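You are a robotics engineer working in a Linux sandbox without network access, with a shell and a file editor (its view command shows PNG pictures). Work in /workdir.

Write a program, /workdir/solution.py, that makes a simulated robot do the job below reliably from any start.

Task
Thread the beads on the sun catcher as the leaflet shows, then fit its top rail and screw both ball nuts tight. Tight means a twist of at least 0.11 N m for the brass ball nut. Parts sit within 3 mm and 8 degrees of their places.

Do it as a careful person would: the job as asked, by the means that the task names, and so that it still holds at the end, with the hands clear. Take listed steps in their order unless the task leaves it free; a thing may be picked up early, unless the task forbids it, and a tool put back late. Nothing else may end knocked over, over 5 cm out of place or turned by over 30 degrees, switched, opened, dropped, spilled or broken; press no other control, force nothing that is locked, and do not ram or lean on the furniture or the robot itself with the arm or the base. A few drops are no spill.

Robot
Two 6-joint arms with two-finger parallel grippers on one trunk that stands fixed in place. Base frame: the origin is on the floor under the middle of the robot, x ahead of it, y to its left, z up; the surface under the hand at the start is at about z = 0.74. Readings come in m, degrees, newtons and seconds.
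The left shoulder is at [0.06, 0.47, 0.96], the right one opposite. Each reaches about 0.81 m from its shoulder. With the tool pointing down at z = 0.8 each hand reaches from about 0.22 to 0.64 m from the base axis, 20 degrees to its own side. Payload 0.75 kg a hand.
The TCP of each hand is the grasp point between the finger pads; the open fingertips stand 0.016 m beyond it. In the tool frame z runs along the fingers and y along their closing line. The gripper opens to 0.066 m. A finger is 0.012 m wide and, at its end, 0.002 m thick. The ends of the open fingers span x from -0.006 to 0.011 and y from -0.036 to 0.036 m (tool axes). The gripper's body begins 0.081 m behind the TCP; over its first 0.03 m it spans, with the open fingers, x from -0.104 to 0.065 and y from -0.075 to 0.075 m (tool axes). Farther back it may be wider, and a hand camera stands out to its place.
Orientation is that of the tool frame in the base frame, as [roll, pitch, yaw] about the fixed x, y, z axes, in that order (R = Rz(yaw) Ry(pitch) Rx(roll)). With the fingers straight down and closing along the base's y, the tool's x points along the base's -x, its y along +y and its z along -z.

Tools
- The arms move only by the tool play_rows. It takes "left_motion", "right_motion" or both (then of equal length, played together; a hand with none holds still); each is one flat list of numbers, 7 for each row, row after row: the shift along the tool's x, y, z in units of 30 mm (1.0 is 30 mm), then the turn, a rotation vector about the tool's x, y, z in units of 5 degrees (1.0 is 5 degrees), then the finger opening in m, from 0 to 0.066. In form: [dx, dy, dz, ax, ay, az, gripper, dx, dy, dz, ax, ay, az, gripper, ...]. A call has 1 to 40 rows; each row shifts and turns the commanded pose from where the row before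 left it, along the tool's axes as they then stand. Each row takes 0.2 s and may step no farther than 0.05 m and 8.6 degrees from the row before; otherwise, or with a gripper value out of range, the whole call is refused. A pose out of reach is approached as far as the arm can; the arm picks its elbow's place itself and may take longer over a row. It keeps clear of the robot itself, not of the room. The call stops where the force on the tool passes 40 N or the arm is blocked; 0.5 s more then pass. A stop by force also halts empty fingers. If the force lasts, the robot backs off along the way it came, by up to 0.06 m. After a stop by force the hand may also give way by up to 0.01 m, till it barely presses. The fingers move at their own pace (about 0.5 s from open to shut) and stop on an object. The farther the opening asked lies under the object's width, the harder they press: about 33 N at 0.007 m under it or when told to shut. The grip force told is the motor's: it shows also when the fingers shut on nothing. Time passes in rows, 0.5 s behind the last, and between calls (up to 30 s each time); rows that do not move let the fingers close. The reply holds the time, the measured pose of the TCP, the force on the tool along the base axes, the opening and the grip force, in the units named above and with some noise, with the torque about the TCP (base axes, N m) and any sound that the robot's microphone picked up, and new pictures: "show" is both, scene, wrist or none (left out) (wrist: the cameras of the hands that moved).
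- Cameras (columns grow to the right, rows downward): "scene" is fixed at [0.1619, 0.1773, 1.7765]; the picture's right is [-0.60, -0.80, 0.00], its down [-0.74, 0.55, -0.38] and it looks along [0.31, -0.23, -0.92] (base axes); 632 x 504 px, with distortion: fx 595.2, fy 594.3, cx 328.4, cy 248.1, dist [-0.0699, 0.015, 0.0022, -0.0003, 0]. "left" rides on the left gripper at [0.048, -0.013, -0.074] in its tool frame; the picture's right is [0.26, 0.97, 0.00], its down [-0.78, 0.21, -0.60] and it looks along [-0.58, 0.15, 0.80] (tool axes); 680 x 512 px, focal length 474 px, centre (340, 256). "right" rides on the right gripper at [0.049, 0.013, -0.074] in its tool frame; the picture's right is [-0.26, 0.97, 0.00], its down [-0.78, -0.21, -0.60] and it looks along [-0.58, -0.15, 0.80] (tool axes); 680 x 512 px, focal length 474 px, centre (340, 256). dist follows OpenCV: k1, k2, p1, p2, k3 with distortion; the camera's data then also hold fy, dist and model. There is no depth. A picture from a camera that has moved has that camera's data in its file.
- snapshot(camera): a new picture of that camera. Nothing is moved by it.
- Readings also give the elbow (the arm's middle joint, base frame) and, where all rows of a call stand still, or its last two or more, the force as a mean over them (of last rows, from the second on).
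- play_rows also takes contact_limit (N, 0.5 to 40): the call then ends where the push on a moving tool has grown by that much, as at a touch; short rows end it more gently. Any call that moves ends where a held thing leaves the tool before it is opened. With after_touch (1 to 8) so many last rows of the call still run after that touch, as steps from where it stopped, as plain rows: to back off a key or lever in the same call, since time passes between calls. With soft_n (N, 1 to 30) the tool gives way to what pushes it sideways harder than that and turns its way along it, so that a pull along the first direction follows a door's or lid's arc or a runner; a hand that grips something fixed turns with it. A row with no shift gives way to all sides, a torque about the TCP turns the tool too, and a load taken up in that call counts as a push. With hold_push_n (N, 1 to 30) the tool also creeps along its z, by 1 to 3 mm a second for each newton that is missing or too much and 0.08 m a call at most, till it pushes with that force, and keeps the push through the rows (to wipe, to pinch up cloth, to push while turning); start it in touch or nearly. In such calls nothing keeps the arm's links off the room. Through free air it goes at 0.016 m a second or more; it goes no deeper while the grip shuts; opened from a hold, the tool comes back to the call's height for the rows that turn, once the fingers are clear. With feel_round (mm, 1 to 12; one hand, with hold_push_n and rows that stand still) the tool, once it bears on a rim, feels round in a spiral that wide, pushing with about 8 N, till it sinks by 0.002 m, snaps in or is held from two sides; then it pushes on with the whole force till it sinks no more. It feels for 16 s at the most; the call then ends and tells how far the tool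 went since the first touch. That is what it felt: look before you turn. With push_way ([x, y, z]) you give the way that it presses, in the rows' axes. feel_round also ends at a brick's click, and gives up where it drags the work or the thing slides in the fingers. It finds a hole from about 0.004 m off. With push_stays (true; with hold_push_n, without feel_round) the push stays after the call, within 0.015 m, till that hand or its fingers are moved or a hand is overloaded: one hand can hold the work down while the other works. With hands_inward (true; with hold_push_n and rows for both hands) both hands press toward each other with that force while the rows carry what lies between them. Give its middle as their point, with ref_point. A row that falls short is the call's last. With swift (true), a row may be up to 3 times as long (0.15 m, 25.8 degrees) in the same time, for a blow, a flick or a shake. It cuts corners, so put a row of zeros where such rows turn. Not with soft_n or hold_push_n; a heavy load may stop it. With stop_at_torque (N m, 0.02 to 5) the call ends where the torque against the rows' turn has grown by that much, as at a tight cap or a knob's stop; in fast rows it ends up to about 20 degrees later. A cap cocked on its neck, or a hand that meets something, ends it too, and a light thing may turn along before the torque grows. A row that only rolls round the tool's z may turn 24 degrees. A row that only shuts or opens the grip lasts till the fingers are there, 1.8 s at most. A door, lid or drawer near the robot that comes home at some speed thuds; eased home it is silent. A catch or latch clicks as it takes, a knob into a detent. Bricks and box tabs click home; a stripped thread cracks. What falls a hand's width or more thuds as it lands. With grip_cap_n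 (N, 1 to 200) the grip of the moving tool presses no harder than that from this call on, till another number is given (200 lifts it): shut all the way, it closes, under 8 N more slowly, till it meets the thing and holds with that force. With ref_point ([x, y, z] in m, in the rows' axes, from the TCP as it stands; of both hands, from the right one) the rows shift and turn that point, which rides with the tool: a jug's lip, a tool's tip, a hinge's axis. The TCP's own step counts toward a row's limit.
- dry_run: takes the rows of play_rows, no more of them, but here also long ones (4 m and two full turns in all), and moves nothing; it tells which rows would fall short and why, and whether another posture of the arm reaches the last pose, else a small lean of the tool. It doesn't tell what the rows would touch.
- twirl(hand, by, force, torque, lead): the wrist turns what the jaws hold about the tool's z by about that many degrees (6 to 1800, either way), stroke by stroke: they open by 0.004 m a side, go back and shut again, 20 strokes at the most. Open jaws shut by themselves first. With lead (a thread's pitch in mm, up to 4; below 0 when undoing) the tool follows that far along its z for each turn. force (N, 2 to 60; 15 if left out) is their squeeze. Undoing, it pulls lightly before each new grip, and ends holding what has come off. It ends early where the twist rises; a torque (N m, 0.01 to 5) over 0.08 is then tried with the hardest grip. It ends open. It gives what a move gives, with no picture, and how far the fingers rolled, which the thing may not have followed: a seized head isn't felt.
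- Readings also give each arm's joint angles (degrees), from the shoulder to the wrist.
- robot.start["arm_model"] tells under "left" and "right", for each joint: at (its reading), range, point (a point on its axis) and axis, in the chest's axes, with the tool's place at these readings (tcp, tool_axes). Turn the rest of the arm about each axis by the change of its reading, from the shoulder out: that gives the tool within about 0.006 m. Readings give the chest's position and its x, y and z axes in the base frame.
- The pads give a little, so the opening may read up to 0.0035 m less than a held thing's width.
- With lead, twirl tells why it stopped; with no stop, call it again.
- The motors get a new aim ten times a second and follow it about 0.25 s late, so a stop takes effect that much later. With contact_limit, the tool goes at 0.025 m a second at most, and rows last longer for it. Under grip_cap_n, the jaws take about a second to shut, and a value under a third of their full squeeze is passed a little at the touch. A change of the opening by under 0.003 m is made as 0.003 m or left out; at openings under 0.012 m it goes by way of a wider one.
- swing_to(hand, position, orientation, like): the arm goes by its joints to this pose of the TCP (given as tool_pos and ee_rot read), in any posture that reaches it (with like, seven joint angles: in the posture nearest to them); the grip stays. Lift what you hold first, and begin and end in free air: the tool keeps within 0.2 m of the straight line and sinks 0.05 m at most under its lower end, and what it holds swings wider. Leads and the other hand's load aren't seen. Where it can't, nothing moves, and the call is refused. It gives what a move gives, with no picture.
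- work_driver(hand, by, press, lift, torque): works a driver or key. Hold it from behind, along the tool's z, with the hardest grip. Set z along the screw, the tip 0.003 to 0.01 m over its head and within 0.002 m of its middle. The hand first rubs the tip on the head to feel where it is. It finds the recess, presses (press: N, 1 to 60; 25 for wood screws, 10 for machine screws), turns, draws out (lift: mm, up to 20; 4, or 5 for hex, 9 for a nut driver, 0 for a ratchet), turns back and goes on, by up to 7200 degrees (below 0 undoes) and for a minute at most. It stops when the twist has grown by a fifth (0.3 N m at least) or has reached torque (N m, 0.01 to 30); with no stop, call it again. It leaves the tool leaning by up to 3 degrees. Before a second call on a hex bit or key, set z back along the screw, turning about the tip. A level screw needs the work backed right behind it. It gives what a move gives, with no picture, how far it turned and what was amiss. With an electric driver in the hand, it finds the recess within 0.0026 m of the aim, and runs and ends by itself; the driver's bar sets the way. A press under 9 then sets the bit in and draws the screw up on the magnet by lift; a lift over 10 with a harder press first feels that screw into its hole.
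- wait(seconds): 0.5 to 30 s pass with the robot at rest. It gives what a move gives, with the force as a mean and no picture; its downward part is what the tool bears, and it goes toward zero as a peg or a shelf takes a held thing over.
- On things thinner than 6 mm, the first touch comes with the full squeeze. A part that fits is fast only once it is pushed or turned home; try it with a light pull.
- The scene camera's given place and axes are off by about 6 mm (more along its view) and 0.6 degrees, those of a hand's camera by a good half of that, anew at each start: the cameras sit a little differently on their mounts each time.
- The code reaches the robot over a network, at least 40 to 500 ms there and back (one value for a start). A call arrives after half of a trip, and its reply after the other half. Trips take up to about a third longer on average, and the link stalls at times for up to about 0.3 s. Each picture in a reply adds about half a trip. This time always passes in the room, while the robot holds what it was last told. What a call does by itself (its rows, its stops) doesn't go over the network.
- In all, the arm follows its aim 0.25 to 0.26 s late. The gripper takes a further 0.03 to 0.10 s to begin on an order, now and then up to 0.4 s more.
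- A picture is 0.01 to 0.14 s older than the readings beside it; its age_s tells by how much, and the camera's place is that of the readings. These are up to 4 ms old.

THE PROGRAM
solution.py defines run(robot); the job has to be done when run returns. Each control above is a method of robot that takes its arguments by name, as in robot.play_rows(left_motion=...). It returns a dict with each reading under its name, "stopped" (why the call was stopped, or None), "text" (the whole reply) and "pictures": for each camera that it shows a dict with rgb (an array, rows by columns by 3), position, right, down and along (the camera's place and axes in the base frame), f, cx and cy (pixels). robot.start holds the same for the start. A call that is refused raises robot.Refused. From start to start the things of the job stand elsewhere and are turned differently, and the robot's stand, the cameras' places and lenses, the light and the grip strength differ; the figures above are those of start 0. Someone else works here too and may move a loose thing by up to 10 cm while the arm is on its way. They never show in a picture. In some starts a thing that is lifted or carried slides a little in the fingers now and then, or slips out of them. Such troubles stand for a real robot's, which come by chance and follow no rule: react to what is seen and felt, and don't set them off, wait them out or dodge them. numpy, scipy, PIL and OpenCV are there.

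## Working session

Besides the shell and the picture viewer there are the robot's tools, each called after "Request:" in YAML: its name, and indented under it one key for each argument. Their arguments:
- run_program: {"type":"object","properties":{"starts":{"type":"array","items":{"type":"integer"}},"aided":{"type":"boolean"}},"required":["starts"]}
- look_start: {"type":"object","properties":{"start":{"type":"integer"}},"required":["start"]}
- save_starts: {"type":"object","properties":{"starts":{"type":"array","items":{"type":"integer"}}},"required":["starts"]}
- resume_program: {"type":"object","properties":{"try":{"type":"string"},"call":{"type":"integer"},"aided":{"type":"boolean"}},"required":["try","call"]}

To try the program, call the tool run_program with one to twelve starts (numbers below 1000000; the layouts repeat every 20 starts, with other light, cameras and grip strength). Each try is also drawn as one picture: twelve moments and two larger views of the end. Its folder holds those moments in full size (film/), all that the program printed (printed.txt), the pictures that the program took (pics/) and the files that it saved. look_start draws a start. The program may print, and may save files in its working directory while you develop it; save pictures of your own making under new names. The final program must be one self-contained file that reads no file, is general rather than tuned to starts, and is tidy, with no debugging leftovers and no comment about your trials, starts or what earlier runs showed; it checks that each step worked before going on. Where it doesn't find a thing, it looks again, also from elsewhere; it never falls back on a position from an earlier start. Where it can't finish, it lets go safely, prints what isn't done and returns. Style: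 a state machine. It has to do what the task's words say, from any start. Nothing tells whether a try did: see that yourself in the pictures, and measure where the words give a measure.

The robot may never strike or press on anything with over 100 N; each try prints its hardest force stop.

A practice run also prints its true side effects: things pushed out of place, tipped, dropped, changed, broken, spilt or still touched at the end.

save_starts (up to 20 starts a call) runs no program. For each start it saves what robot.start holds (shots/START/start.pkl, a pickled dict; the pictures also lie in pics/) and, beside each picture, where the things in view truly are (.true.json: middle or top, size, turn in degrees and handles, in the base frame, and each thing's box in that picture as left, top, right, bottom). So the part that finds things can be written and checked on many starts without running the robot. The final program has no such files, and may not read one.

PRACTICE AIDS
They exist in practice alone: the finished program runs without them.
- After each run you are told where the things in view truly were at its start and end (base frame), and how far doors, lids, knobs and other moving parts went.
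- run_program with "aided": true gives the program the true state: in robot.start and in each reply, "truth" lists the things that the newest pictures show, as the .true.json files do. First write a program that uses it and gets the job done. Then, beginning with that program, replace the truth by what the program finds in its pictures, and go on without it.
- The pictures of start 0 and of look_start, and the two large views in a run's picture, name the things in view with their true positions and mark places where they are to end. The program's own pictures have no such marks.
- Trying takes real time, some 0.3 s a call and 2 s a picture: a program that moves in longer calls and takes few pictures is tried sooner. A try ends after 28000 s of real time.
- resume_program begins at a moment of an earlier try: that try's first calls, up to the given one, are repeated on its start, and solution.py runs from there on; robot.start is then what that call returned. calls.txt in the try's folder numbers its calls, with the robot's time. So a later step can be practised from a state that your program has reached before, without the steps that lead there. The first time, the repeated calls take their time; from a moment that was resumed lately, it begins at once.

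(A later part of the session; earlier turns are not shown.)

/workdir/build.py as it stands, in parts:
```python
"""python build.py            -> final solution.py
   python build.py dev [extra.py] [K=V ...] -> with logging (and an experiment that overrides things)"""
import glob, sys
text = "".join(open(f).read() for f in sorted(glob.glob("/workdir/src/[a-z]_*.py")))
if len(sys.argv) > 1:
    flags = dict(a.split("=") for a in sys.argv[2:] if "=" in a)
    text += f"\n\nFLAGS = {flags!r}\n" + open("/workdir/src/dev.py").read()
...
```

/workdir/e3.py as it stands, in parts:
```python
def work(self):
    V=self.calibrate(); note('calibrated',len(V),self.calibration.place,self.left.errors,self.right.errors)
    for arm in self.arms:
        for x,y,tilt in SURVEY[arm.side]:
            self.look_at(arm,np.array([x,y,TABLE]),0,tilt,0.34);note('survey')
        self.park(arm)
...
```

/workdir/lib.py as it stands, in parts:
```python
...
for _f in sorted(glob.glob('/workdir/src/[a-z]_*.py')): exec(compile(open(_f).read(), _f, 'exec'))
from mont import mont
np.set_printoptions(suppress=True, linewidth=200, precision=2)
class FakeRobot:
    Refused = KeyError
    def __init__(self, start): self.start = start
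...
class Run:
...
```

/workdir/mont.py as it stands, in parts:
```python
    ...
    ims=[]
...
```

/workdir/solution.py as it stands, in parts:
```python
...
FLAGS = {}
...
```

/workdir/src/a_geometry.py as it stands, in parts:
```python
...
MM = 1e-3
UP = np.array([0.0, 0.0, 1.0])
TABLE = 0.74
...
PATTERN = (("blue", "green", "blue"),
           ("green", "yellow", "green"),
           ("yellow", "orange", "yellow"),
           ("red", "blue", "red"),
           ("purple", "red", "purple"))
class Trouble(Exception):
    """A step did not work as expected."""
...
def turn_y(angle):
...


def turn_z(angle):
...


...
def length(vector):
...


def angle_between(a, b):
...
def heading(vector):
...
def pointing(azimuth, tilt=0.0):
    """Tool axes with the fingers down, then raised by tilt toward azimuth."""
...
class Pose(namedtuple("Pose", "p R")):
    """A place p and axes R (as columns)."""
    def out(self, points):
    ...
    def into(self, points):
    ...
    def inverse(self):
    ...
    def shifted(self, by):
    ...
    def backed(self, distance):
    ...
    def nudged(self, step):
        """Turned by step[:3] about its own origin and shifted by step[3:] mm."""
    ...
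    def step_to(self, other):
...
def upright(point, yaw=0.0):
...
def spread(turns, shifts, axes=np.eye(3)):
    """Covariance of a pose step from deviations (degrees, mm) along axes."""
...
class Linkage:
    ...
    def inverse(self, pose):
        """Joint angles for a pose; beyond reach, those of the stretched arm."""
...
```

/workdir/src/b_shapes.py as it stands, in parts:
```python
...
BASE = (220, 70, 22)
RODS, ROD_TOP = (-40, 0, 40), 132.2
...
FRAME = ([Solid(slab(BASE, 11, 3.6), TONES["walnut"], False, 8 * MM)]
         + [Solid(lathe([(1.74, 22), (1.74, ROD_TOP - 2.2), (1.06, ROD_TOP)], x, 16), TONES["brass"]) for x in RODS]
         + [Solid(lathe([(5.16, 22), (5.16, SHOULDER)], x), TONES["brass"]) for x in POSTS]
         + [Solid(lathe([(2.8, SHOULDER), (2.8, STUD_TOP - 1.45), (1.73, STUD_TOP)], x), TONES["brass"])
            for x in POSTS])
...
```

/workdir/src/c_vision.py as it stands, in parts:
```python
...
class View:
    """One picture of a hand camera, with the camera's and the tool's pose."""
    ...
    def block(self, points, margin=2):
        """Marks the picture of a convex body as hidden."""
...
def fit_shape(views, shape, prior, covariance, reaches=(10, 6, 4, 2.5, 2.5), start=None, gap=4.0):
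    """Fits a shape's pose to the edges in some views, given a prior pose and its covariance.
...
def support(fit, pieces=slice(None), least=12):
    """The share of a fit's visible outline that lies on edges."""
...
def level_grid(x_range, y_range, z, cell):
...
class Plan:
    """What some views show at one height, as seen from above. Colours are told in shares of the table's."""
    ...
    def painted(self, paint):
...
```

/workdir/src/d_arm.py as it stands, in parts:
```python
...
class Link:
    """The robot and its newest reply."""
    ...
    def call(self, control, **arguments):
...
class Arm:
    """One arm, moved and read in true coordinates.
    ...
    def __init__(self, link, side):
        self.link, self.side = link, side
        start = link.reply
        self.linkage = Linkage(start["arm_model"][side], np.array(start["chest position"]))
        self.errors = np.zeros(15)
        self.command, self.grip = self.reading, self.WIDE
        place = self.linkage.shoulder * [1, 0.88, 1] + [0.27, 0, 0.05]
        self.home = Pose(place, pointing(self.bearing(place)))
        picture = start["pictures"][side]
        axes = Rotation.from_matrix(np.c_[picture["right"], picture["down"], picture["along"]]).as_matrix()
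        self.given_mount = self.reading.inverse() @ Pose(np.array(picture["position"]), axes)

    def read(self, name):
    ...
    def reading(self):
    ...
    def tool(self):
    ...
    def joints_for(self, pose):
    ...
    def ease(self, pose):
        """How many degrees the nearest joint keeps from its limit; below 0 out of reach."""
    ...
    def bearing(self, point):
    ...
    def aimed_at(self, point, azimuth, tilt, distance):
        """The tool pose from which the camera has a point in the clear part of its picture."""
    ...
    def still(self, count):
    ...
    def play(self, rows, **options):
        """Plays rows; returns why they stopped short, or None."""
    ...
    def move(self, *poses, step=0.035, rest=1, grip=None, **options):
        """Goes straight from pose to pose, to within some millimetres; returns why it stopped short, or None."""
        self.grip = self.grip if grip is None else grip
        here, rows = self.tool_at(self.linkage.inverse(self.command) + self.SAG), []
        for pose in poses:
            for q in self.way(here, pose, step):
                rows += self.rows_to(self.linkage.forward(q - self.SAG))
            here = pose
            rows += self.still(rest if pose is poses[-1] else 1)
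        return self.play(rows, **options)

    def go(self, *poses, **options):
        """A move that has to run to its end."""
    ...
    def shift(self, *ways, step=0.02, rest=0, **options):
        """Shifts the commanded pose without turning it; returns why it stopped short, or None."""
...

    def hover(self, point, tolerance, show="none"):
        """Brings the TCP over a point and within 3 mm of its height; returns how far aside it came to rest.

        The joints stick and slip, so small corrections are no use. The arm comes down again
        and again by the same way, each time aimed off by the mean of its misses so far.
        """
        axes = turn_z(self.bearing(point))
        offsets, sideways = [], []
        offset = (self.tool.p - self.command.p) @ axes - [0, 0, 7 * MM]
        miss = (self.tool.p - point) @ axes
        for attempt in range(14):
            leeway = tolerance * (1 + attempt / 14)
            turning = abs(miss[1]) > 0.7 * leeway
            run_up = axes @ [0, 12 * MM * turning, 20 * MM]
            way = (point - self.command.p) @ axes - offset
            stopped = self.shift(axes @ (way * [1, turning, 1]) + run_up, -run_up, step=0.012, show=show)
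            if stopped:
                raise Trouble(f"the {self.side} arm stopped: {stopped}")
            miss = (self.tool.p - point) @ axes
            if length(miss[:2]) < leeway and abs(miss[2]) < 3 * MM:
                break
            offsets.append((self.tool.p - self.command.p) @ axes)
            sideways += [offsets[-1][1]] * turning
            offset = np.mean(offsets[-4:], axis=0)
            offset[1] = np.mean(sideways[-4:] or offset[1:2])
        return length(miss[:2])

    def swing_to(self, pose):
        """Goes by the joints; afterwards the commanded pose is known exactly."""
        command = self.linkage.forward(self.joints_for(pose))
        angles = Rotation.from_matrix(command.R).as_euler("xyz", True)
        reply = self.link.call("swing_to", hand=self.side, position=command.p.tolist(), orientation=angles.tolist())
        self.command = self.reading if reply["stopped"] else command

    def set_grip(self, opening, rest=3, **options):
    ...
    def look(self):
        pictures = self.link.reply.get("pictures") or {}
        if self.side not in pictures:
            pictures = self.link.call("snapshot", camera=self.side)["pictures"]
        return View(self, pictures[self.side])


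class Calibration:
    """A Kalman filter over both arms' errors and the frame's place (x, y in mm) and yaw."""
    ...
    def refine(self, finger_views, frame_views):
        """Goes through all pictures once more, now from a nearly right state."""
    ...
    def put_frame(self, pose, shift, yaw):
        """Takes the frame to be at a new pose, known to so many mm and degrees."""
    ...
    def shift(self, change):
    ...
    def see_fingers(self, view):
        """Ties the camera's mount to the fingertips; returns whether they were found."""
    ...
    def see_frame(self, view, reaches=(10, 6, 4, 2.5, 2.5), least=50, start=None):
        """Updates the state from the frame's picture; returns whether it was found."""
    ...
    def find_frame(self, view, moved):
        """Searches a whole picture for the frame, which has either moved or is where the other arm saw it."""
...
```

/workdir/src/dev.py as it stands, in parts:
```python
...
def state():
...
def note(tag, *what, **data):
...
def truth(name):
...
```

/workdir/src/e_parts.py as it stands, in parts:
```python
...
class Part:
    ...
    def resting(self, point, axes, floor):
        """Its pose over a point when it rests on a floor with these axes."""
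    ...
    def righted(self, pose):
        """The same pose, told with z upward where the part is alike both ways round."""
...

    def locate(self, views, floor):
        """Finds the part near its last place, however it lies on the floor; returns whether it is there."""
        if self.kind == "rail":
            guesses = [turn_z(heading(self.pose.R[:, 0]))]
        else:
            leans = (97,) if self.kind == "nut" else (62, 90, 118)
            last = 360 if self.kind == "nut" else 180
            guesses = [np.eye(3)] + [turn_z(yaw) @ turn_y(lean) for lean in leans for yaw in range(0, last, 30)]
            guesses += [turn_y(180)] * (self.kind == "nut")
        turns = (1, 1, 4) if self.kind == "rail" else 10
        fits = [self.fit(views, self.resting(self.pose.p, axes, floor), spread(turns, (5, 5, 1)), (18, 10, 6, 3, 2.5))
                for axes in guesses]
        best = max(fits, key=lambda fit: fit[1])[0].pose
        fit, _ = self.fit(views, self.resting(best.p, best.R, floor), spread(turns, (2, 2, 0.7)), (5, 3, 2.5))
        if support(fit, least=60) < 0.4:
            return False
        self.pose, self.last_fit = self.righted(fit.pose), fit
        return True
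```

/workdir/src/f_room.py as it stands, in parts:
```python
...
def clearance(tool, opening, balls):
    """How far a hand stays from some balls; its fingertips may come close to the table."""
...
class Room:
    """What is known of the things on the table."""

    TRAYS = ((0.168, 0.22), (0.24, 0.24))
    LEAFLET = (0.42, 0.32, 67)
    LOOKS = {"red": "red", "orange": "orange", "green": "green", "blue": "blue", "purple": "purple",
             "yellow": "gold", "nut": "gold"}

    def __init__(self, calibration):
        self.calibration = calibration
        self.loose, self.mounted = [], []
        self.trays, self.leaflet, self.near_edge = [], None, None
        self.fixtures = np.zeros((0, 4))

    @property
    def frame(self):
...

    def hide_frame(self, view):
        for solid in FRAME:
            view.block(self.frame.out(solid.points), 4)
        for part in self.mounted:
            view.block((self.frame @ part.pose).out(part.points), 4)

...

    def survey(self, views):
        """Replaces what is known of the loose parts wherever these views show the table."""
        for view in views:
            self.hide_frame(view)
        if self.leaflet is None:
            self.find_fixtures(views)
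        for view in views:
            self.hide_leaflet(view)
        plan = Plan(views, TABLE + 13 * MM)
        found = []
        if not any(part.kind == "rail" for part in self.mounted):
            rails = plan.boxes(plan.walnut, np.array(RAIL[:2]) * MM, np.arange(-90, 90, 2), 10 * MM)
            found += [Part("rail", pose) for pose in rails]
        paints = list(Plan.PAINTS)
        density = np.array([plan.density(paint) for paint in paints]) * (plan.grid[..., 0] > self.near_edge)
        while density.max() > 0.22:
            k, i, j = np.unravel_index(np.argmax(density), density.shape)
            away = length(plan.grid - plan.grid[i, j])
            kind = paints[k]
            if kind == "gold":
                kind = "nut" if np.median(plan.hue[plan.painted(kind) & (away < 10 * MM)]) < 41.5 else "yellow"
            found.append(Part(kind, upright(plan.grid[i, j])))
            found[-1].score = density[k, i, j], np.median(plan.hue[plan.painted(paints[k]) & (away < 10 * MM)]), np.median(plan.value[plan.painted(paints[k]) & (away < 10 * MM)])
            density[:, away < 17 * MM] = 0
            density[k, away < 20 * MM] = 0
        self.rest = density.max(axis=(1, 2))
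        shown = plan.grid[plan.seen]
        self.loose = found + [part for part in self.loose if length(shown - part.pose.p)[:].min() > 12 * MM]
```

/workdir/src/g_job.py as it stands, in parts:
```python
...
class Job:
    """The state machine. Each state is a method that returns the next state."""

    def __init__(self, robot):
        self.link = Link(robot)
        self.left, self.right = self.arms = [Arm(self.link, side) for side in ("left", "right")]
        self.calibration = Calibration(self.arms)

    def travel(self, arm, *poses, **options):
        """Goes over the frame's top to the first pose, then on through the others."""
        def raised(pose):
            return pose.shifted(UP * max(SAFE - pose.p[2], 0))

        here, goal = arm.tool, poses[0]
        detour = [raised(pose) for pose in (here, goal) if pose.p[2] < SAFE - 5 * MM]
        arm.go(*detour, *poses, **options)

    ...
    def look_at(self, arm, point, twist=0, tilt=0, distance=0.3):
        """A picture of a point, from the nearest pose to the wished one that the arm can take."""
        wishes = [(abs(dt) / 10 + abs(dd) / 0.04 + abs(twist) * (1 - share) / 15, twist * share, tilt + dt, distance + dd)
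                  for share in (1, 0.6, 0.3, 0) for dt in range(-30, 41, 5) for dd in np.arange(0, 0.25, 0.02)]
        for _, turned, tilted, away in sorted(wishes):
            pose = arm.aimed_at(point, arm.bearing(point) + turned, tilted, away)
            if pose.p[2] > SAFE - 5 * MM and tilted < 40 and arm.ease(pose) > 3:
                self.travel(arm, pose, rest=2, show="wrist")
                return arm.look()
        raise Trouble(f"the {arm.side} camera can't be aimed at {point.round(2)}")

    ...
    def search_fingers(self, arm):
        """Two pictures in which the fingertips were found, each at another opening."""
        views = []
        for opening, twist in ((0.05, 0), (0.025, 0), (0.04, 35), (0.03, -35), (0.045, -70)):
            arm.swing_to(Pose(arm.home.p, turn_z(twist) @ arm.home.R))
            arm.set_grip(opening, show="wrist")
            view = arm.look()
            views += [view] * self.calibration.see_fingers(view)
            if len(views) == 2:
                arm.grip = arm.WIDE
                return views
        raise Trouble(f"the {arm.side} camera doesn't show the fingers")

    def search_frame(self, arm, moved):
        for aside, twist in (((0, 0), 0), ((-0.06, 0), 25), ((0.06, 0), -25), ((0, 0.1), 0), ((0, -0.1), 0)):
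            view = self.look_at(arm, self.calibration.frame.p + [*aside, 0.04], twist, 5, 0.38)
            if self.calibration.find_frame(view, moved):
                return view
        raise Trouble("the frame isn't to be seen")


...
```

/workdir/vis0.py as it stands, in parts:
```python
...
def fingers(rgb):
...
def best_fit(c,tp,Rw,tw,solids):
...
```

```bash
cd /workdir && python - <<'E'
s=open('src/f_room.py').read()
s=s.replace('''            found[-1].score = density[k, i, j], np.median(plan.hue[plan.painted(paints[k]) & (away < 10 * MM)]), np.median(plan.value[plan.painted(paints[k]) & (away < 10 * MM)])
''','').replace('''        self.rest = density.max(axis=(1, 2))
''','').replace("while density.max() > 0.22:","while density.max() > least:").replace("def survey(self, views):","def survey(self, views, least=0.3):").replace("length(shown - part.pose.p)[:].min()","length(shown - part.pose.p).min()")
s=s.replace('''    LOOKS = {"red": "red", "orange": "orange", "green": "green", "blue": "blue", "purple": "purple",
             "yellow": "gold", "nut": "gold"}
''','')
s=s.replace('''    def hide_frame(self, view):''','''    def free_spots(self, arm, near):
        """Places on the table or in a tray with room around them, the handiest for this arm first."""
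        spots = level_grid((self.near_edge + 0.06, 0.6), (-0.5, 0.4), TABLE + 15 * MM, 0.015).reshape(-1, 3)
        balls = self.balls()
        room = np.min(cdist(spots, balls[:, :3]) - balls[:, 3], axis=1)
        reach = length((spots - arm.linkage.shoulder)[:, :2])
        cost = length(spots - near) + 2 * abs(reach - 0.4) - 4 * np.minimum(room, 0.05)
        return [spots[k] for k in np.argsort(cost) if room[k] > 0.028 and 0.27 < reach[k] < 0.54]

    def hide_frame(self, view):''')
open('src/f_room.py','w').write(s)

s=open('src/e_parts.py').read()
a=s.index("    def locate(self")
s=s[:a]+'''    def best_fit(self, view, guesses, covariance):
        return max((self.fit([view], guess, covariance) for guess in guesses), key=lambda fit: fit[1])

    def centre_on_paint(self, view, floor):
        """The middle of the nearest patch of its colour, or None."""
        x, y = self.pose.p[:2]
        plan = Plan([view], floor + 11 * MM, MM, (x - 0.035, x + 0.035), (y - 0.035, y + 0.035))
        density = plan.density("gold" if self.kind in ("nut", "yellow") else self.kind)
        nearness = np.exp(-0.5 * (length(plan.grid - self.pose.p) / 0.02) ** 2)
        best = np.unravel_index(np.argmax(density * nearness), density.shape)
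        return plan.grid[best] if density[best] > 0.2 else None

    def locate(self, view, floor):
        """Finds the part near its last place, however it lies on the floor; returns whether it is there."""
        if self.kind == "rail":
            axes = turn_z(heading(self.pose.R[:, 0]))
            guesses = [self.resting(self.pose.p + axes @ [x * MM, y * MM, 0], axes, floor)
                       for x in (-5, 0, 5) for y in (-4, 0, 4)]
            self.pose = self.best_fit(view, guesses, spread((1, 1, 3), (4, 4, 1)))[0].pose
            return self.track(view, floor)
        middle = self.centre_on_paint(view, floor)
        if middle is None:
            return False
        leans, yaws = ((93,), range(0, 360, 20)) if self.kind == "nut" else ((56, 90, 124), range(0, 180, 30))
        lies = [np.eye(3), turn_y(180), self.pose.R] + [turn_z(yaw) @ turn_y(lean) for lean in leans for yaw in yaws]
        guesses = [self.resting(middle, axes, floor) for axes in lies]
        guesses += [guesses[0].shifted(turn_z(yaw) @ [3 * MM, 0, 0]) for yaw in range(0, 360, 90)]
        self.pose = self.best_fit(view, guesses, spread(10, (4, 4, 1)))[0].pose
        return self.track(view, floor)

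    def track(self, view, floor):
        """Refines the pose of a part on the floor; returns whether it is still there."""
        prior = self.resting(self.pose.p, self.pose.R, floor)
        turns = (0.5, 0.5, 2) if self.kind == "rail" else 6
        fit, _ = self.fit([view], prior, spread(turns, (2, 2, 0.7)), (8, 5, 3, 2.5))
        self.pose = self.righted(fit.pose)
        note("track", str(self), self.pose.p / MM, round(angle_between(self.pose.axis, UP)), fit.found, fit.expected, pose=self.pose, kind=self.kind)  # DEV
        return support(fit, least=60) > 0.4
'''
open('src/e_parts.py','w').write(s)

s=open('src/d_arm.py').read()
s=s.replace('''    def swing_to(self, pose):''','''    def sink(self, z, press=5 * MM):
        """Goes straight down to a height, with the command at most press lower; returns the height that is left."""
        budget = self.tool.p[2] - z + press
        for extra in (1.5 * MM, 1 * MM, 1 * MM, 1 * MM):
            way = min(self.tool.p[2] - z + extra, budget)
            if way < extra + 1 * MM:
                break
            budget -= way
            if self.shift(-UP * way, step=0.006):
                break
        return self.tool.p[2] - z

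    def swing_to(self, pose):''')
open('src/d_arm.py','w').write(s)
s=open('build.py').read()
s=s.replace('''if len(sys.argv) > 1:''','''if len(sys.argv) == 1:
    text = "".join(l for l in text.splitlines(True) if not l.rstrip().endswith("# DEV"))
else:''')
open('build.py','w').write(s)
s=open('lib.py').read()
s=s.replace("from mont import mont","from mont import mont\nVERBOSE=[False]\ndef note(tag,*what,**data):\n    if VERBOSE[0]: print(tag,*what)")
open('lib.py','w').write(s)
E
git init -q 2>/dev/null; git mv -h >/dev/null 2>&1; mv src/g_job.py src/g_worker.py
cat > src/g_worker.py <<'E'


# ------------------------------------------------------------------ skills

SAFE = 0.935  # A tool at this height clears the frame, also with a part in its fingers.
PAD = np.array([3.6, 0, 10]) * MM  # The middle of the finger pads, in the tool's axes.

# Where each camera is aimed to see its side of the table: x, y and the tool's tilt.
SURVEY = {"left": ((0.28, 0.32, -20), (0.42, 0.32, -10), (0.56, 0.28, -5), (0.55, 0.1, -5), (0.4, 0.1, -10),
                   (0.27, 0.04, -15)),
          "right": ((0.28, -0.46, -20), (0.42, -0.46, -10), (0.56, -0.44, -5), (0.55, -0.25, -5), (0.4, -0.25, -10),
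                    (0.27, -0.2, -15))}


class Grip(namedtuple("Grip", "azimuth tilt opening hold", defaults=(PAD,))):
    """A way to hold a thing: the tool's direction, the opening before it shuts, and the held point in its axes."""

    def at(self, point):
        axes = pointing(self.azimuth, self.tilt)
        return Pose(point - axes @ self.hold, axes)


def raised(pose, z=SAFE):
    return pose.shifted(UP * max(z - pose.p[2], 0))


def cheapest(options, extra_cost):
    """The best of some (cost, option) pairs and its cost, where a further cost is slow to reckon."""
    best, least = None, np.inf
    for cost, option in sorted(options, key=lambda pair: pair[0]):
        if cost >= least:
            break
        cost += extra_cost(option)
        if cost < least:
            best, least = option, cost
    return best, least


class Worker:
    """Looking, taking and putting down. The pose of the held part is told in its tool's axes."""

    def __init__(self, robot):
        self.link = Link(robot)
        self.left, self.right = self.arms = [Arm(self.link, side) for side in ("left", "right")]
        self.calibration = Calibration(self.arms)
        self.room = Room(self.calibration)
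        self.arm, self.held = self.left, None

    def use(self, arm):
        """Makes an arm the working one, after parking the other."""
        if arm is not self.arm:
            self.park()
        self.arm = arm
        return arm

    def travel(self, *poses, **options):
        """Goes over the frame's top to the first pose, then on through the others."""
        detour = [raised(pose) for pose in (self.arm.tool, poses[0]) if pose.p[2] < SAFE - 5 * MM]
        self.arm.go(*detour, *poses, **options)

    def park(self):
        if length(self.arm.tool.p - self.arm.home.p) > 0.03:
            self.travel(self.arm.home, rest=0)

    def look_at(self, point, twist=0, tilt=0, distance=0.3):
        """A picture of a point, from the nearest pose to the wished one that the arm can take."""
        arm = self.arm
        wishes = [(abs(dt) / 10 + abs(dd) / 0.04 + abs(twist) * (1 - share) / 15, twist * share, tilt + dt, distance + dd)
                  for share in (1, 0.6, 0.3, 0) for dt in range(-30, 41, 5) for dd in np.arange(0, 0.25, 0.02)]
        for _, turned, tilted, away in sorted(wishes):
            pose = arm.aimed_at(point, arm.bearing(point) + turned, tilted, away)
            if pose.p[2] > SAFE - 5 * MM and tilted < 40 and arm.ease(pose) > 3:
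                self.travel(pose, rest=2, show="wrist", grip=None if self.held else arm.WIDE)
                return arm.look()
        raise Trouble(f"the {arm.side} camera can't be aimed at {point.round(2)}")

    def search_fingers(self):
        """Two pictures in which the fingertips were found, each at another opening."""
        arm, views = self.arm, []
        for opening, twist in ((0.05, 0), (0.025, 0), (0.04, 35), (0.03, -35), (0.045, -70)):
            arm.swing_to(Pose(arm.home.p, turn_z(twist) @ arm.home.R))
            arm.set_grip(opening, show="wrist")
            view = arm.look()
            views += [view] * self.calibration.see_fingers(view)
            if len(views) == 2:
                return views
        raise Trouble(f"the {arm.side} camera doesn't show the fingers")

    def search_frame(self, moved):
        for aside, twist in (((0, 0), 0), ((-0.06, 0), 25), ((0.06, 0), -25), ((0, 0.1), 0), ((0, -0.1), 0)):
            view = self.look_at(self.room.frame.p + [*aside, 0.04], twist, 5, 0.38)
            if self.calibration.find_frame(view, moved):
                return view
        raise Trouble("the frame isn't to be seen")

    def circle_frame(self, stations):
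        """Looks at the frame from some (twist, tilt, distance); returns the pictures that showed it."""
        views = (self.look_at(self.room.frame.p + UP * 0.07, *station) for station in stations)
        return [view for view in views if self.calibration.see_frame(view, (16, 10, 6, 4, 2.5, 2.5))]

    # Choosing how to hold things

    def strain(self, arm, poses, opening, balls):
        """A cost for a stretched arm and for little room around the hand; infinite where it won't do."""
        if min(arm.ease(pose) for pose in poses) < 2:
            return np.inf
        gap = min(clearance(pose, opening, balls) for pose in poses)
        stretch = max(0, 62 - arm.joints_for(poses[0])[2])
        return np.inf if gap < 0.5 * MM else max(0, 5 - gap / MM) ** 2 * 3 + stretch / 2

    def grip_strain(self, arm, grip, point, balls):
        pose = grip.at(point)
        back = pose.backed(0.055)
        poses = [pose, pose.shifted(UP * 0.04), back, back.shifted(UP * 0.04), raised(back), raised(pose)]
        return self.strain(arm, poses, grip.opening, balls)

    def choose_grip(self, arm, part, grips, point=None):
        """The best of some (cost, grip) pairs for a part, and its cost."""
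        balls = self.room.balls(part)
        point = part.pose.p if point is None else point
        return cheapest(grips, lambda grip: self.grip_strain(arm, grip, point, balls))

    @staticmethod
    def grips_around(arm, point, width, tilt, hold=PAD):
        """(cost, grip) pairs from all around a point, at one tilt."""
        return [(abs(twist) / 4 + cost, Grip(arm.bearing(point) + twist, tilt, width + spare * MM, hold))
                for twist in range(-150, 151, 10) for spare, cost in ((14, 0), (9, 12))]

    # Taking and putting down

    def inspect(self, part, grip):
        """Looks at a loose part from behind the pose that would take it; returns whether it is there."""
        self.travel(grip.at(part.pose.p).backed(0.055), grip=max(grip.opening, 0.045), rest=2, show="wrist")
        view = self.arm.look()
        self.room.hide_frame(view)
        if not part.locate(view, self.room.floor(part.pose.p)):
            return False
        self.room.loose = [other for other in self.room.loose
                           if other is part or length(other.pose.p - part.pose.p) > 15 * MM]
        return True

    def take(self, part, grip):
        """Takes a part that has just been inspected, and finds how it lies in the fingers."""
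        arm, floor = self.arm, self.room.floor(part.pose.p)
        over = UP * (part.pose.out(part.points)[:, 2].max() - part.pose.p[2] + 10 * MM)
        arm.go(grip.at(part.pose.p + over + UP * 0.02), grip=grip.opening, rest=0)
        for _ in range(3):
            arm.hover(grip.at(part.pose.p + over).p, 1.3 * MM)
            if not part.track(arm.look(), floor):
                raise Trouble(f"the {part} isn't where it was")
            miss = (arm.tool.out(grip.hold) - part.pose.p) @ turn_z(grip.azimuth)
            if abs(miss[0]) < 2 * MM and abs(miss[1]) < 1.5 * MM:
                break
        left = arm.sink(grip.at(part.pose.p).p[2], 3 * MM)
        note("grasp", str(part), grip[:3], "at", arm.tool.into(part.pose.p) / MM, "left", left / MM)  # DEV
        if left > 5 * MM:
            raise Trouble(f"the fingers don't get down around the {part}")
        in_hand = arm.tool.inverse() @ part.pose
        arm.set_grip(0.0, rest=5)
        self.room.loose.remove(part)
        self.held, part.pose = part, Pose(in_hand.p * [1, 0, 1], in_hand.R)
        if arm.shift(UP * 0.035, step=0.012, rest=1, show="wrist"):
            raise Trouble(f"the {part} didn't come up")
        self.see_held(arm.look())

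    def see_held(self, view):
        """Finds the held part's pose in the fingers, where it may have slid."""
        part = self.held
        if view.opening < part.width - 7 * MM:
            raise Trouble(f"the {part} isn't in the fingers")
        covariance = spread((5, 6, 5) if part.kind != "rail" else (2, 3, 1), (1.5, 0.3, 1.0), view.tool.R)
        fit, merit = part.fit([view], view.tool @ part.pose, covariance)
        if support(fit) < 0.65 or merit < 0:
            steps = [np.array([0, pitch, 0, x, 0, z]) for pitch in (0, -15, 15) for x in (0, -3, 3) for z in (0, -3, 3)]
            fit, _ = part.best_fit(view, [view.tool @ part.pose.nudged(step) for step in steps], covariance)
        note("held", str(part), round(view.opening / MM, 1), part.pose.step_to(view.tool.inverse() @ fit.pose), view.tool.into(fit.pose.p) / MM, fit.found, fit.expected, pose=fit.pose, kind=part.kind)  # DEV
        if support(fit, least=40) < 0.35:
            raise Trouble(f"the {part} isn't to be seen in the fingers")
        part.pose = view.tool.inverse() @ fit.pose
        view.block(fit.pose.out(part.points), 3)

    def put_down(self, spot, axes):
        """Sets the held part down at a spot with the tool at these axes."""
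        arm, part, floor = self.arm, self.held, self.room.floor(spot)

        def tool_pose():
            return Pose(part.resting(spot, axes @ part.pose.R, floor).p - axes @ part.pose.p, axes)

        self.travel(tool_pose().shifted(UP * 0.04), tool_pose().shifted(UP * 0.015), rest=1, show="wrist")
        self.see_held(arm.look())
        left = arm.sink(tool_pose().p[2] - 1 * MM, 3 * MM)
        note("put", str(part), "left", left / MM, "lean", angle_between(arm.tool.R @ part.pose.axis, UP))  # DEV
        part.pose = arm.tool @ part.pose
        self.let_go(part.width + 12 * MM)
        self.room.loose.append(part)
        arm.shift(UP * 0.02 - arm.tool.axis * 0.01, -arm.tool.axis * 0.03, rest=1)

    def let_go(self, opening):
        self.arm.set_grip(opening, rest=4)
        self.held = None


class Sighting:
    """The frame's pose as one arm sees it from close by, which is truer for that arm than the calibration's."""

    def __init__(self, room):
        self.room, self.pose = room, room.frame
        self.covariance = spread((0.25, 0.25, 0.8), (2.0, 2.0, 0.7))

    def update(self, view, loose=0.0):
        """Fits the frame; loose (mm) allows for a push since the last picture. Returns whether it was found."""
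        for part in self.room.mounted:
            view.block((self.pose @ part.pose).out(part.points), 3)
        covariance = self.covariance + spread(0.08 + 0.4 * loose, 0.25 + loose)
        fit = fit_shape([view], FRAME, self.pose, covariance, (14, 8, 5, 3, 2.5))
        note("frame", self.room.frame.step_to(fit.pose), fit.found, fit.expected, pose=fit.pose)  # DEV
        if support(fit, slice(1, None), 25) < 0.5:
            return False
        self.pose, self.covariance = fit.pose, np.linalg.inv(np.linalg.inv(covariance) + fit.info)
        return True

    def point(self, x, z):
        return self.pose.out([x * MM, 0, z * MM])
E
cat > src/h_job.py <<'E'


# --------------------------------------------------------------------- job

BEAD = 19.8  # The height that a bead takes up on its rod, in mm.


class Job(Worker):
    """The state machine. Each state is a method that returns the next state."""

    def calibrate(self):
        finger_views, frame_views = [], []
        for arm in self.arms[::-1]:
            self.arm = arm
            finger_views += self.search_fingers()
        for arm in self.arms:
            self.use(arm)
            frame_views.append(self.search_frame(moved=not frame_views))
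            frame_views += self.circle_frame(((35, 5, 0.27), (40, 30, 0.25), (0, 35, 0.36), (-40, 30, 0.25),
                                              (-35, 5, 0.27), (0, -10, 0.36), (0, 15, 0.22)))
        self.calibration.refine(finger_views, frame_views)
        note("calibrated", len(frame_views), self.calibration.place, self.left.errors, self.right.errors)  # DEV

    def survey(self):
        views = []
        for arm in sorted(self.arms, key=lambda arm: arm is not self.arm):
            self.use(arm)
            views += [self.look_at(np.array([x, y, TABLE]), 0, tilt, 0.34) for x, y, tilt in SURVEY[arm.side]]
        self.room.survey(views)
        note("surveyed", len(self.room.loose), [str(p) for p in self.room.loose if p.kind in ("nut", "rail")])  # DEV

    def shift_frame(self, goal, grip, lift):
        """Carries the frame by its middle rod to a new place."""
        arm, sighting = self.arm, Sighting(self.room)
        start = self.room.frame
        height = ROD_TOP - 12
        self.travel(grip.at(sighting.point(0, height)).backed(0.06), grip=grip.opening, rest=2, show="wrist")
        if not sighting.update(arm.look()):
            raise Trouble("the frame isn't where it was")
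        arm.go(grip.at(sighting.point(0, height + 40)), rest=0)
        arm.hover(grip.at(sighting.point(0, height + 20)).p, 1.2 * MM)
        sighting.update(arm.look())
        arm.sink(grip.at(sighting.point(0, height)).p[2])
        taken = arm.tool
        note("rod at", taken.into(sighting.point(0, height)) / MM)  # DEV
        arm.set_grip(0.0, rest=5)
        end = goal @ start.inverse() @ taken
        arm.shift(UP * (lift + 0.01), step=0.006, rest=1, show="wrist")
        note("lifted", (arm.tool.p - taken.p) / MM, arm.opening)  # DEV
        sag = UP * 0.008
        arm.go(end.shifted(UP * lift + sag), step=0.008, rest=2, show="wrist")
        note("carried", (arm.tool.p - end.p) / MM, arm.opening)  # DEV
        left = arm.sink(end.p[2] - 2 * MM, 10 * MM)
        note("set down", left / MM)  # DEV
        self.calibration.put_frame(arm.tool @ taken.inverse() @ start, 5, 6)
        self.let_go(0.03)
        arm.shift(UP * 0.03, step=0.012)

    def thread(self, x, grip):
        """Threads the held bead on the rod at x."""
        arm, bead, sighting = self.arm, self.held, Sighting(self.room)

        def tool_over(height):
            axes = pointing(grip.azimuth, grip.tilt)
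            return Pose(sighting.point(x, ROD_TOP + height) - axes @ bead.pose.out([0, 0, -BEAD / 2 * MM]), axes)

        def look(loose=0.0):
            view = arm.look()
            self.see_held(view)
            if not sighting.update(view, loose):
                raise Trouble("the frame isn't where it was")
            return (view.tool @ bead.pose).into(sighting.point(x, ROD_TOP))

        self.travel(tool_over(26).backed(0.05), rest=2, show="wrist")
        look()
        arm.go(tool_over(26), rest=0)
        for _ in range(8):
            arm.hover(sighting.point(x, ROD_TOP + 6) - arm.tool.R @ bead.pose.out([0, 0, -BEAD / 2 * MM]), 0.8 * MM)
            look()
            mouth = arm.tool.out(bead.pose.out([0, 0, -BEAD / 2 * MM]))
            miss = mouth - sighting.point(x, ROD_TOP)
            note("over", miss / MM @ turn_z(grip.azimuth), "lean", angle_between(arm.tool.R @ bead.pose.axis, UP))  # DEV
            if length(miss[:2]) > 1.1 * MM:
                continue
            left = arm.sink(arm.tool.p[2] - miss[2] - 11 * MM, 3 * MM)
            tip = look(1.0)
            note("in", left / MM, tip / MM)  # DEV
            if length(tip[:2]) < 3 * MM and tip[2] > (5 - BEAD / 2) * MM:
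                break
            arm.shift(UP * 0.03, step=0.012)
        else:
            raise Trouble(f"the {bead} doesn't go on its rod")
        self.let_go(bead.width + 10 * MM)
        count = sum(abs(part.pose.p[0] - x * MM) < MM for part in self.room.mounted)
        bead.pose = upright([x * MM, 0, (BASE[2] + BEAD * (count + 0.5)) * MM])
        self.room.mounted.append(bead)
        arm.shift(UP * 0.03, step=0.015)


def run(robot):
    Job(robot).work()
E
cat > e4.py <<'E'
def work(self):
    self.calibrate(); self.survey()
    room=self.room
    arm=self.use(self.right)
    f=room.frame; p=f.out([0,0,.12])
    grips=[(c+abs(t-25)/2,g) for t in range(10,45,5) for c,g in self.grips_around(arm,p,0.008,t)]
    balls=room.balls(rods=(-40,40))
    g,c=cheapest(grips,lambda g:self.grip_strain(arm,g,p,balls)); note('frame grip',g,c)
    self.shift_frame(upright([*eval(FLAGS['goal'])[:2],TABLE],eval(FLAGS['goal'])[2]),g,0.036)
    for arm in self.arms[::-1]:
        self.use(arm); self.search_frame(arm is self.right); self.circle_frame(((30,20,.25),(-30,20,.25)))
        note('frame now',self.calibration.place,truth('frame'))
    for layer in PATTERN[:2]:
      for x,kind in zip(RODS,layer):
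        opts=[]
        for part in room.loose:
            if part.kind!=kind: continue
            arm=self.left if part.pose.p[1]>room.frame.p[1] else self.right
            tip=room.frame.out([x*MM,0,ROD_TOP*MM]); B=room.balls(rods=[r for r in RODS if r!=x])
            for t in (15,20,25,30,35):
                g1,c1=self.choose_grip(arm,part,self.grips_around(arm,part.pose.p,part.width,t))
                g2,c2=cheapest(self.grips_around(arm,tip,part.width,t),lambda g:self.grip_strain(arm,g,tip,B))
                opts.append((c1+c2+abs(t-22)/2,(arm,part,g1,g2)))
        (arm,part,g1,g2),c=cheapest(opts,lambda o:0); note('plan',arm.side,str(part),g1[:3],g2[:3],c)
        self.use(arm)
        if not self.inspect(part,g1): note('not there'); room.loose.remove(part); continue
        if not part.stands: note('lies'); continue
        self.take(part,g1); self.thread(x,g2)
    self.look_at(room.frame.p+UP*.07,0,30,.25)
    self.park()
Job.work=work
E
python build.py dev e4.py "goal=(.42,-.11,-60)"
```

```text
1426 lines
```

Request:
run_program:
  starts: [0]
  aided: true

```text
start 0: the program ran to its end; ended at 102 s after 42 calls; force stops 0; side effects: none; picture: runs/013_start0/film.png
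truly, at the start (base frame, m): sun catcher frame middle [0.582, -0.07, 0.812], turned -94.0 degrees; big blue round bead middle [0.572, 0.186, 0.755], turned 157.0 degrees; big green bicone bead middle [0.449, 0.019, 0.75], turned -25.0 degrees; big yellow round bead middle [0.455, -0.215, 0.75], turned 106.0 degrees; big red barrel bead middle [0.544, -0.284, 0.755], turned 140.0 degrees; big purple bicone bead middle [0.421, 0.113, 0.75], turned -84.0 degrees; big green bicone bead middle [0.416, -0.409, 0.755], turned -36.0 degrees; big yellow round bead middle [0.416, 0.268, 0.75], turned -57.0 degrees; big orange round bead middle [0.522, -0.349, 0.755], turned -44.0 degrees; big blue round bead middle [0.52, 0.137, 0.755], turned 141.0 degrees; big red barrel bead middle [0.544, -0.206, 0.75], turned -89.0 degrees; big blue round bead middle [0.47, 0.156, 0.755], turned 36.0 degrees; big green bicone bead middle [0.456, 0.328, 0.75], turned 50.0 degrees; big yellow round bead middle [0.54, 0.073, 0.75], turned 1.0 degrees; big red barrel bead middle [0.488, 0.28, 0.755], turned -90.0 degrees; big purple bicone bead middle [0.473, -0.442, 0.755], turned -26.0 degrees
truly, at the end (base frame, m): sun catcher frame middle [0.582, -0.07, 0.812], turned -94.0 degrees; big blue round bead middle [0.572, 0.186, 0.755], turned 157.0 degrees; big green bicone bead middle [0.449, 0.019, 0.75], turned -25.0 degrees; big yellow round bead middle [0.455, -0.215, 0.75], turned 106.0 degrees; big purple bicone bead middle [0.421, 0.113, 0.75], turned -84.0 degrees; big green bicone bead middle [0.416, -0.409, 0.755], turned -36.0 degrees; big yellow round bead middle [0.416, 0.268, 0.75], turned -57.0 degrees; big blue round bead middle [0.52, 0.137, 0.755], turned 141.0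 degrees; big red barrel bead middle [0.544, -0.206, 0.75], turned -89.0 degrees; big blue round bead middle [0.47, 0.156, 0.755], turned 36.0 degrees; big green bicone bead middle [0.456, 0.328, 0.75], turned 50.0 degrees; big yellow round bead middle [0.54, 0.073, 0.75], turned 1.0 degrees; big red barrel bead middle [0.488, 0.28, 0.755], turned -90.0 degrees; top rail middle [0.593, -0.35, 0.75], turned -90.0 degrees; brass ball nut middle [0.496, -0.293, 0.754], turned -86.0 degrees; brass ball nut middle [0.382, -0.355, 0.749], turned 45.0 degrees
Traceback (most recent call last):
  File "solution.py", line 1385, in run
    try: _run(robot)
         ~~~~^^^^^^^
  File "solution.py", line 1347, in run
    Job(robot).work()
    ~~~~~~~~~~~~~~~^^
  File "solution.py", line 1404, in work
    self.shift_frame(upright([*eval(FLAGS['goal'])[:2],TABLE],eval(FLAGS['goal'])[2]),g,0.036)
    ~~~~~~~~~~~~~~~~^^^^^^^^^^^^^^^^^^^^^^^^^^^^^^^^^^^^^^^^^^^^^^^^^^^^^^^^^^^^^^^^^^^^^^^^^^
  File "solution.py", line 1287, in shift_frame
    arm.hover(grip.at(sighting.point(0, height + 20)).p, 1.2 * MM)
    ~~~~~~~~~^^^^^^^^^^^^^^^^^^^^^^^^^^^^^^^^^^^^^^^^^^^^^^^^^^^^^
  File "solution.py", line 656, in hover
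    sideways += [offsets[-1][1]] * turning
                ~~~~~~~~~~~~~~~~~^~~~~~~~~
TypeError: can't multiply sequence by non-int of type 'numpy.bool'
cpu 5 calls 43
```

```bash
cd /workdir && sed -i 's/turning = abs(miss\[1\]) > 0.7 \* leeway/turning = bool(abs(miss[1]) > 0.7 * leeway)/' src/d_arm.py && python build.py dev e4.py "goal=(.42,-.11,-60)"
```

```text
1426 lines
```

Request:
run_program:
  starts: [0]
  aided: true

```text
start 0: the program ran to its end; ended at 108 s after 46 calls; force stops 0; side effects: none; picture: runs/014_start0/film.png
truly, at the start (base frame, m): sun catcher frame middle [0.582, -0.07, 0.812], turned -94.0 degrees; big blue round bead middle [0.572, 0.186, 0.755], turned 157.0 degrees; big green bicone bead middle [0.449, 0.019, 0.75], turned -25.0 degrees; big yellow round bead middle [0.455, -0.215, 0.75], turned 106.0 degrees; big red barrel bead middle [0.544, -0.284, 0.755], turned 140.0 degrees; big purple bicone bead middle [0.421, 0.113, 0.75], turned -84.0 degrees; big green bicone bead middle [0.416, -0.409, 0.755], turned -36.0 degrees; big yellow round bead middle [0.416, 0.268, 0.75], turned -57.0 degrees; big orange round bead middle [0.522, -0.349, 0.755], turned -44.0 degrees; big blue round bead middle [0.52, 0.137, 0.755], turned 141.0 degrees; big red barrel bead middle [0.544, -0.206, 0.75], turned -89.0 degrees; big blue round bead middle [0.47, 0.156, 0.755], turned 36.0 degrees; big green bicone bead middle [0.456, 0.328, 0.75], turned 50.0 degrees; big yellow round bead middle [0.54, 0.073, 0.75], turned 1.0 degrees; big red barrel bead middle [0.488, 0.28, 0.755], turned -90.0 degrees; big purple bicone bead middle [0.473, -0.442, 0.755], turned -26.0 degrees
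truly, at the end (base frame, m): sun catcher frame middle [0.582, -0.07, 0.812], turned -94.0 degrees; big blue round bead middle [0.572, 0.186, 0.755], turned 157.0 degrees; big green bicone bead middle [0.449, 0.019, 0.75], turned -25.0 degrees; big yellow round bead middle [0.455, -0.215, 0.75], turned 106.0 degrees; big purple bicone bead middle [0.421, 0.113, 0.75], turned -84.0 degrees; big green bicone bead middle [0.416, -0.409, 0.755], turned -36.0 degrees; big yellow round bead middle [0.416, 0.268, 0.75], turned -57.0 degrees; big blue round bead middle [0.52, 0.137, 0.755], turned 141.0 degrees; big red barrel bead middle [0.544, -0.206, 0.75], turned -89.0 degrees; big blue round bead middle [0.47, 0.156, 0.755], turned 36.0 degrees; big green bicone bead middle [0.456, 0.328, 0.75], turned 50.0 degrees; big yellow round bead middle [0.54, 0.073, 0.75], turned 1.0 degrees; big red barrel bead middle [0.488, 0.28, 0.755], turned -90.0 degrees; top rail middle [0.593, -0.35, 0.75], turned -90.0 degrees; brass ball nut middle [0.496, -0.293, 0.754], turned -86.0 degrees; brass ball nut middle [0.382, -0.355, 0.749], turned 45.0 degrees
Traceback (most recent call last):
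  File "solution.py", line 1385, in run
    try: _run(robot)
         ~~~~^^^^^^^
  File "solution.py", line 1347, in run
    Job(robot).work()
    ~~~~~~~~~~~~~~~^^
  File "solution.py", line 1404, in work
    self.shift_frame(upright([*eval(FLAGS['goal'])[:2],TABLE],eval(FLAGS['goal'])[2]),g,0.036)
    ~~~~~~~~~~~~~~~~^^^^^^^^^^^^^^^^^^^^^^^^^^^^^^^^^^^^^^^^^^^^^^^^^^^^^^^^^^^^^^^^^^^^^^^^^^
  File "solution.py", line 1288, in shift_frame
    sighting.update(arm.look())
                    ~~~~~~~~^^
  File "solution.py", line 688, in look
    return View(self, pictures[self.side])
  File "solution.py", line 254, in __init__
    self.arm, self.joints, self.opening = arm, arm.joints, arm.opening
                                               ^^^^^^^^^^
  File "solution.py", line 536, in joints
    return self.linkage.inverse(self.reading)
                                ^^^^^^^^^^^^
  File "solution.py", line 532, in reading
    return Pose(np.array(self.read("tool_pos")), Rotation.from_euler("xyz", self.read("ee_rot"), True).as_matrix())
                         ~~~~~~~~~^^^^^^^^^^^^
  File "solution.py", line 528, in read
    return self.link.reply[f"{self.side}_{name}"]
           ~~~~~~~~~~~~~~~^^^^^^^^^^^^^^^^^^^^^^^
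KeyError: 'right_tool_pos'
cpu 5 calls 47
```

```bash
cd /workdir; cut -c1-220 runs/014_start0/notes.txt
```

```text
[25 59s] calibrated 16 [580.52 -67.82 -93.47] [-0.34  0.3  -0.72  0.24  3.63 -2.7   4.61  0.4  -2.63  0.3   0.29  0.33  2.83 -0.08  1.19] [ 1.74  0.28 -0.67 -3.54 -1.15  6.37 -4.61 -0.39 -2.5  -0.34 -0.13 -0.09 -2.04  0.
[38 89s] surveyed 18 ['rail', 'nut', 'nut']
[39 95s] frame grip Grip(azimuth=np.float64(37.691076887212496), tilt=30, opening=0.022, hold=array([0.  , 0.  , 0.01])) 6.79
[40 99s] frame [-0.04 -0.   -0.04 -0.15 -0.21 -0.11] [23. 58. 46. 31. 64.  0.  1.  0.] [28. 71. 59. 41. 82.  1.  1.  0.]
```

```bash
cd /workdir && python - <<'E'
from lib import *
R=Run('014_start0')
print(R.log[46]['reply'].keys(), R.log[46]['reply']['pictures'])
for i in (30,35,40):
    r=R.at(i); side=[k for k in r['pictures']][0]; arm=R.arms[side=='right']; p=r['pictures'][side]
    cam=Pose(np.array(p['position']),Rotation.from_matrix(np.c_[p['right'],p['down'],p['along']]).as_matrix())
    print(arm.reading.step_to(cam@arm.given_mount.inverse()))
for i in range(40,46): 
    r=R.at(i); print(i,R.arms[1].tool.p/MM, len(R.log[i]['args'].get('right_motion',[]))//7, r['clock'])
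E
```

```text
dict_keys(['stopped', 'text', 'taken', 'truth', 'pictures']) {'right': {'position': array([ 0.52, -0.12,  0.93]), 'right': array([-0.47,  0.88,  0.13]), 'down': array([0.45, 0.11, 0.89]), 'along': array([ 0.76,  0.47, -0.44]), 'f': 473.9, 'cx': 340.0, 'cy': 256.0, 'age_s': 0.043}}
[-0.    0.    0.05 -0.38  0.02 -0.04]
[-0.06 -0.06 -0.04  0.33 -0.29  0.2 ]
[ 0.05  0.    0.04 -0.41  0.37  0.2 ]
40 [556.82 -88.99 923.65] 16 99.0
41 [577.18 -73.06 905.37] 1 100.1
42 [578.95 -62.73 903.98] 5 101.9
43 [578.87 -69.38 884.83] 4 103.5
44 [579.33 -69.66 887.42] 5 105.2
45 [579.53 -69.86 888.12] 5 107.1
```

```bash
cd /workdir && python - <<'E'
s=open('src/d_arm.py').read()
a=s.index("    def hover(self"); b=s.index("    def sink(self")
s=s[:a]+'''    def hover(self, point, tolerance):
        """Brings the TCP over a point and within 3 mm of its height.

        The joints stick and slip, so small corrections are no use. The arm comes down again
        and again by the same way, each time aimed off by the mean of its offsets so far.
        """
        axes = turn_z(self.bearing(point))
        miss = (self.tool.p - point) @ axes
        for attempt in range(14):
            leeway = tolerance * (1 + attempt / 14)
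            if self.offsets and length(miss[:2]) < leeway and abs(miss[2]) < 3 * MM:
                break
            turning = not self.offsets or bool(abs(miss[1]) > 0.7 * leeway)
            if self.offsets:
                offset = np.mean([offset for offset, _ in self.offsets[-4:]], axis=0)
                offset[1] = np.mean([offset[1] for offset, turned in self.offsets if turned][-4:])
            else:
                offset = (self.tool.p - self.command.p) @ axes - [0, 0, 4 * MM]
            run_up = axes @ [0, 12 * MM * turning, 20 * MM]
            way = ((point - self.command.p) @ axes - offset) * [1, turning, 1]
            stopped = self.shift(axes @ way + run_up, -run_up, step=0.012)
            if stopped:
                raise Trouble(f"the {self.side} arm stopped: {stopped}")
            miss = (self.tool.p - point) @ axes
            self.offsets.append(((self.tool.p - self.command.p) @ axes, turning))
        note("hover", attempt, miss / MM)  # DEV

'''+s[b:]
s=s.replace('''        self.grip = self.grip if grip is None else grip
''','''        self.grip, self.offsets = self.grip if grip is None else grip, []
''').replace("self.command, self.grip = self.reading, self.WIDE","self.command, self.grip, self.offsets = self.reading, self.WIDE, []")
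s=s.replace('''        pictures = self.link.reply.get("pictures") or {}
        if self.side not in pictures:
            pictures = self.link.call("snapshot", camera=self.side)["pictures"]
        return View(self, pictures[self.side])''','''        """The picture that came with the last move, or else a new one."""
        if self.side not in (self.link.reply.get("pictures") or {}):
            self.play(self.still(1), show="wrist")
        return View(self, self.link.reply["pictures"][self.side])''')
open('src/d_arm.py','w').write(s)
E
python build.py dev e4.py "goal=(.42,-.11,-60)"
```

```text
1426 lines
```

Request:
run_program:
  starts: [0]
  aided: true

```text
start 0: the program ran to its end; ended at 142 s after 60 calls; force stops 0; side effects: none; picture: runs/015_start0/film.png
truly, at the start (base frame, m): sun catcher frame middle [0.582, -0.07, 0.812], turned -94.0 degrees; big blue round bead middle [0.572, 0.186, 0.755], turned 157.0 degrees; big green bicone bead middle [0.449, 0.019, 0.75], turned -25.0 degrees; big yellow round bead middle [0.455, -0.215, 0.75], turned 106.0 degrees; big red barrel bead middle [0.544, -0.284, 0.755], turned 140.0 degrees; big purple bicone bead middle [0.421, 0.113, 0.75], turned -84.0 degrees; big green bicone bead middle [0.416, -0.409, 0.755], turned -36.0 degrees; big yellow round bead middle [0.416, 0.268, 0.75], turned -57.0 degrees; big orange round bead middle [0.522, -0.349, 0.755], turned -44.0 degrees; big blue round bead middle [0.52, 0.137, 0.755], turned 141.0 degrees; big red barrel bead middle [0.544, -0.206, 0.75], turned -89.0 degrees; big blue round bead middle [0.47, 0.156, 0.755], turned 36.0 degrees; big green bicone bead middle [0.456, 0.328, 0.75], turned 50.0 degrees; big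 yellow round bead middle [0.54, 0.073, 0.75], turned 1.0 degrees; big red barrel bead middle [0.488, 0.28, 0.755], turned -90.0 degrees; big purple bicone bead middle [0.473, -0.442, 0.755], turned -26.0 degrees
truly, at the end (base frame, m): sun catcher frame middle [0.41, -0.116, 0.822], turned -55.0 degrees; big blue round bead middle [0.572, 0.186, 0.755], turned 157.0 degrees; big green bicone bead middle [0.449, 0.019, 0.75], turned -25.0 degrees; big yellow round bead middle [0.457, -0.219, 0.75], turned 109.0 degrees; big red barrel bead middle [0.544, -0.284, 0.755], turned 140.0 degrees; big purple bicone bead middle [0.421, 0.113, 0.75], turned -84.0 degrees; big green bicone bead middle [0.416, -0.409, 0.755], turned -36.0 degrees; big yellow round bead middle [0.416, 0.268, 0.75], turned -57.0 degrees; big orange round bead middle [0.522, -0.349, 0.755], turned -44.0 degrees; big blue round bead middle [0.52, 0.137, 0.755], turned 141.0 degrees; big red barrel bead middle [0.544, -0.207, 0.75], turned -88.0 degrees; big blue round bead middle [0.47, 0.156, 0.755], turned 36.0 degrees; big green bicone bead middle [0.456, 0.328, 0.75], turned 50.0 degrees; big yellow round bead middle [0.54, 0.073, 0.75], turned 1.0 degrees; big red barrel bead middle [0.488, 0.28, 0.755], turned -90.0 degrees; big purple bicone bead middle [0.473, -0.442, 0.755], turned -26.0 degrees
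Traceback (most recent call last):
  File "solution.py", line 1385, in run
    try: _run(robot)
         ~~~~^^^^^^^
  File "solution.py", line 1347, in run
    Job(robot).work()
    ~~~~~~~~~~~~~~~^^
  File "solution.py", line 1406, in work
    self.use(arm); self.search_frame(arm is self.right); self.circle_frame(((30,20,.25),(-30,20,.25)))
                   ~~~~~~~~~~~~~~~~~^^^^^^^^^^^^^^^^^^^
  File "solution.py", line 1117, in search_frame
    raise Trouble("the frame isn't to be seen")
<run_path>.Trouble: the frame isn't to be seen
cpu 6 calls 61
```

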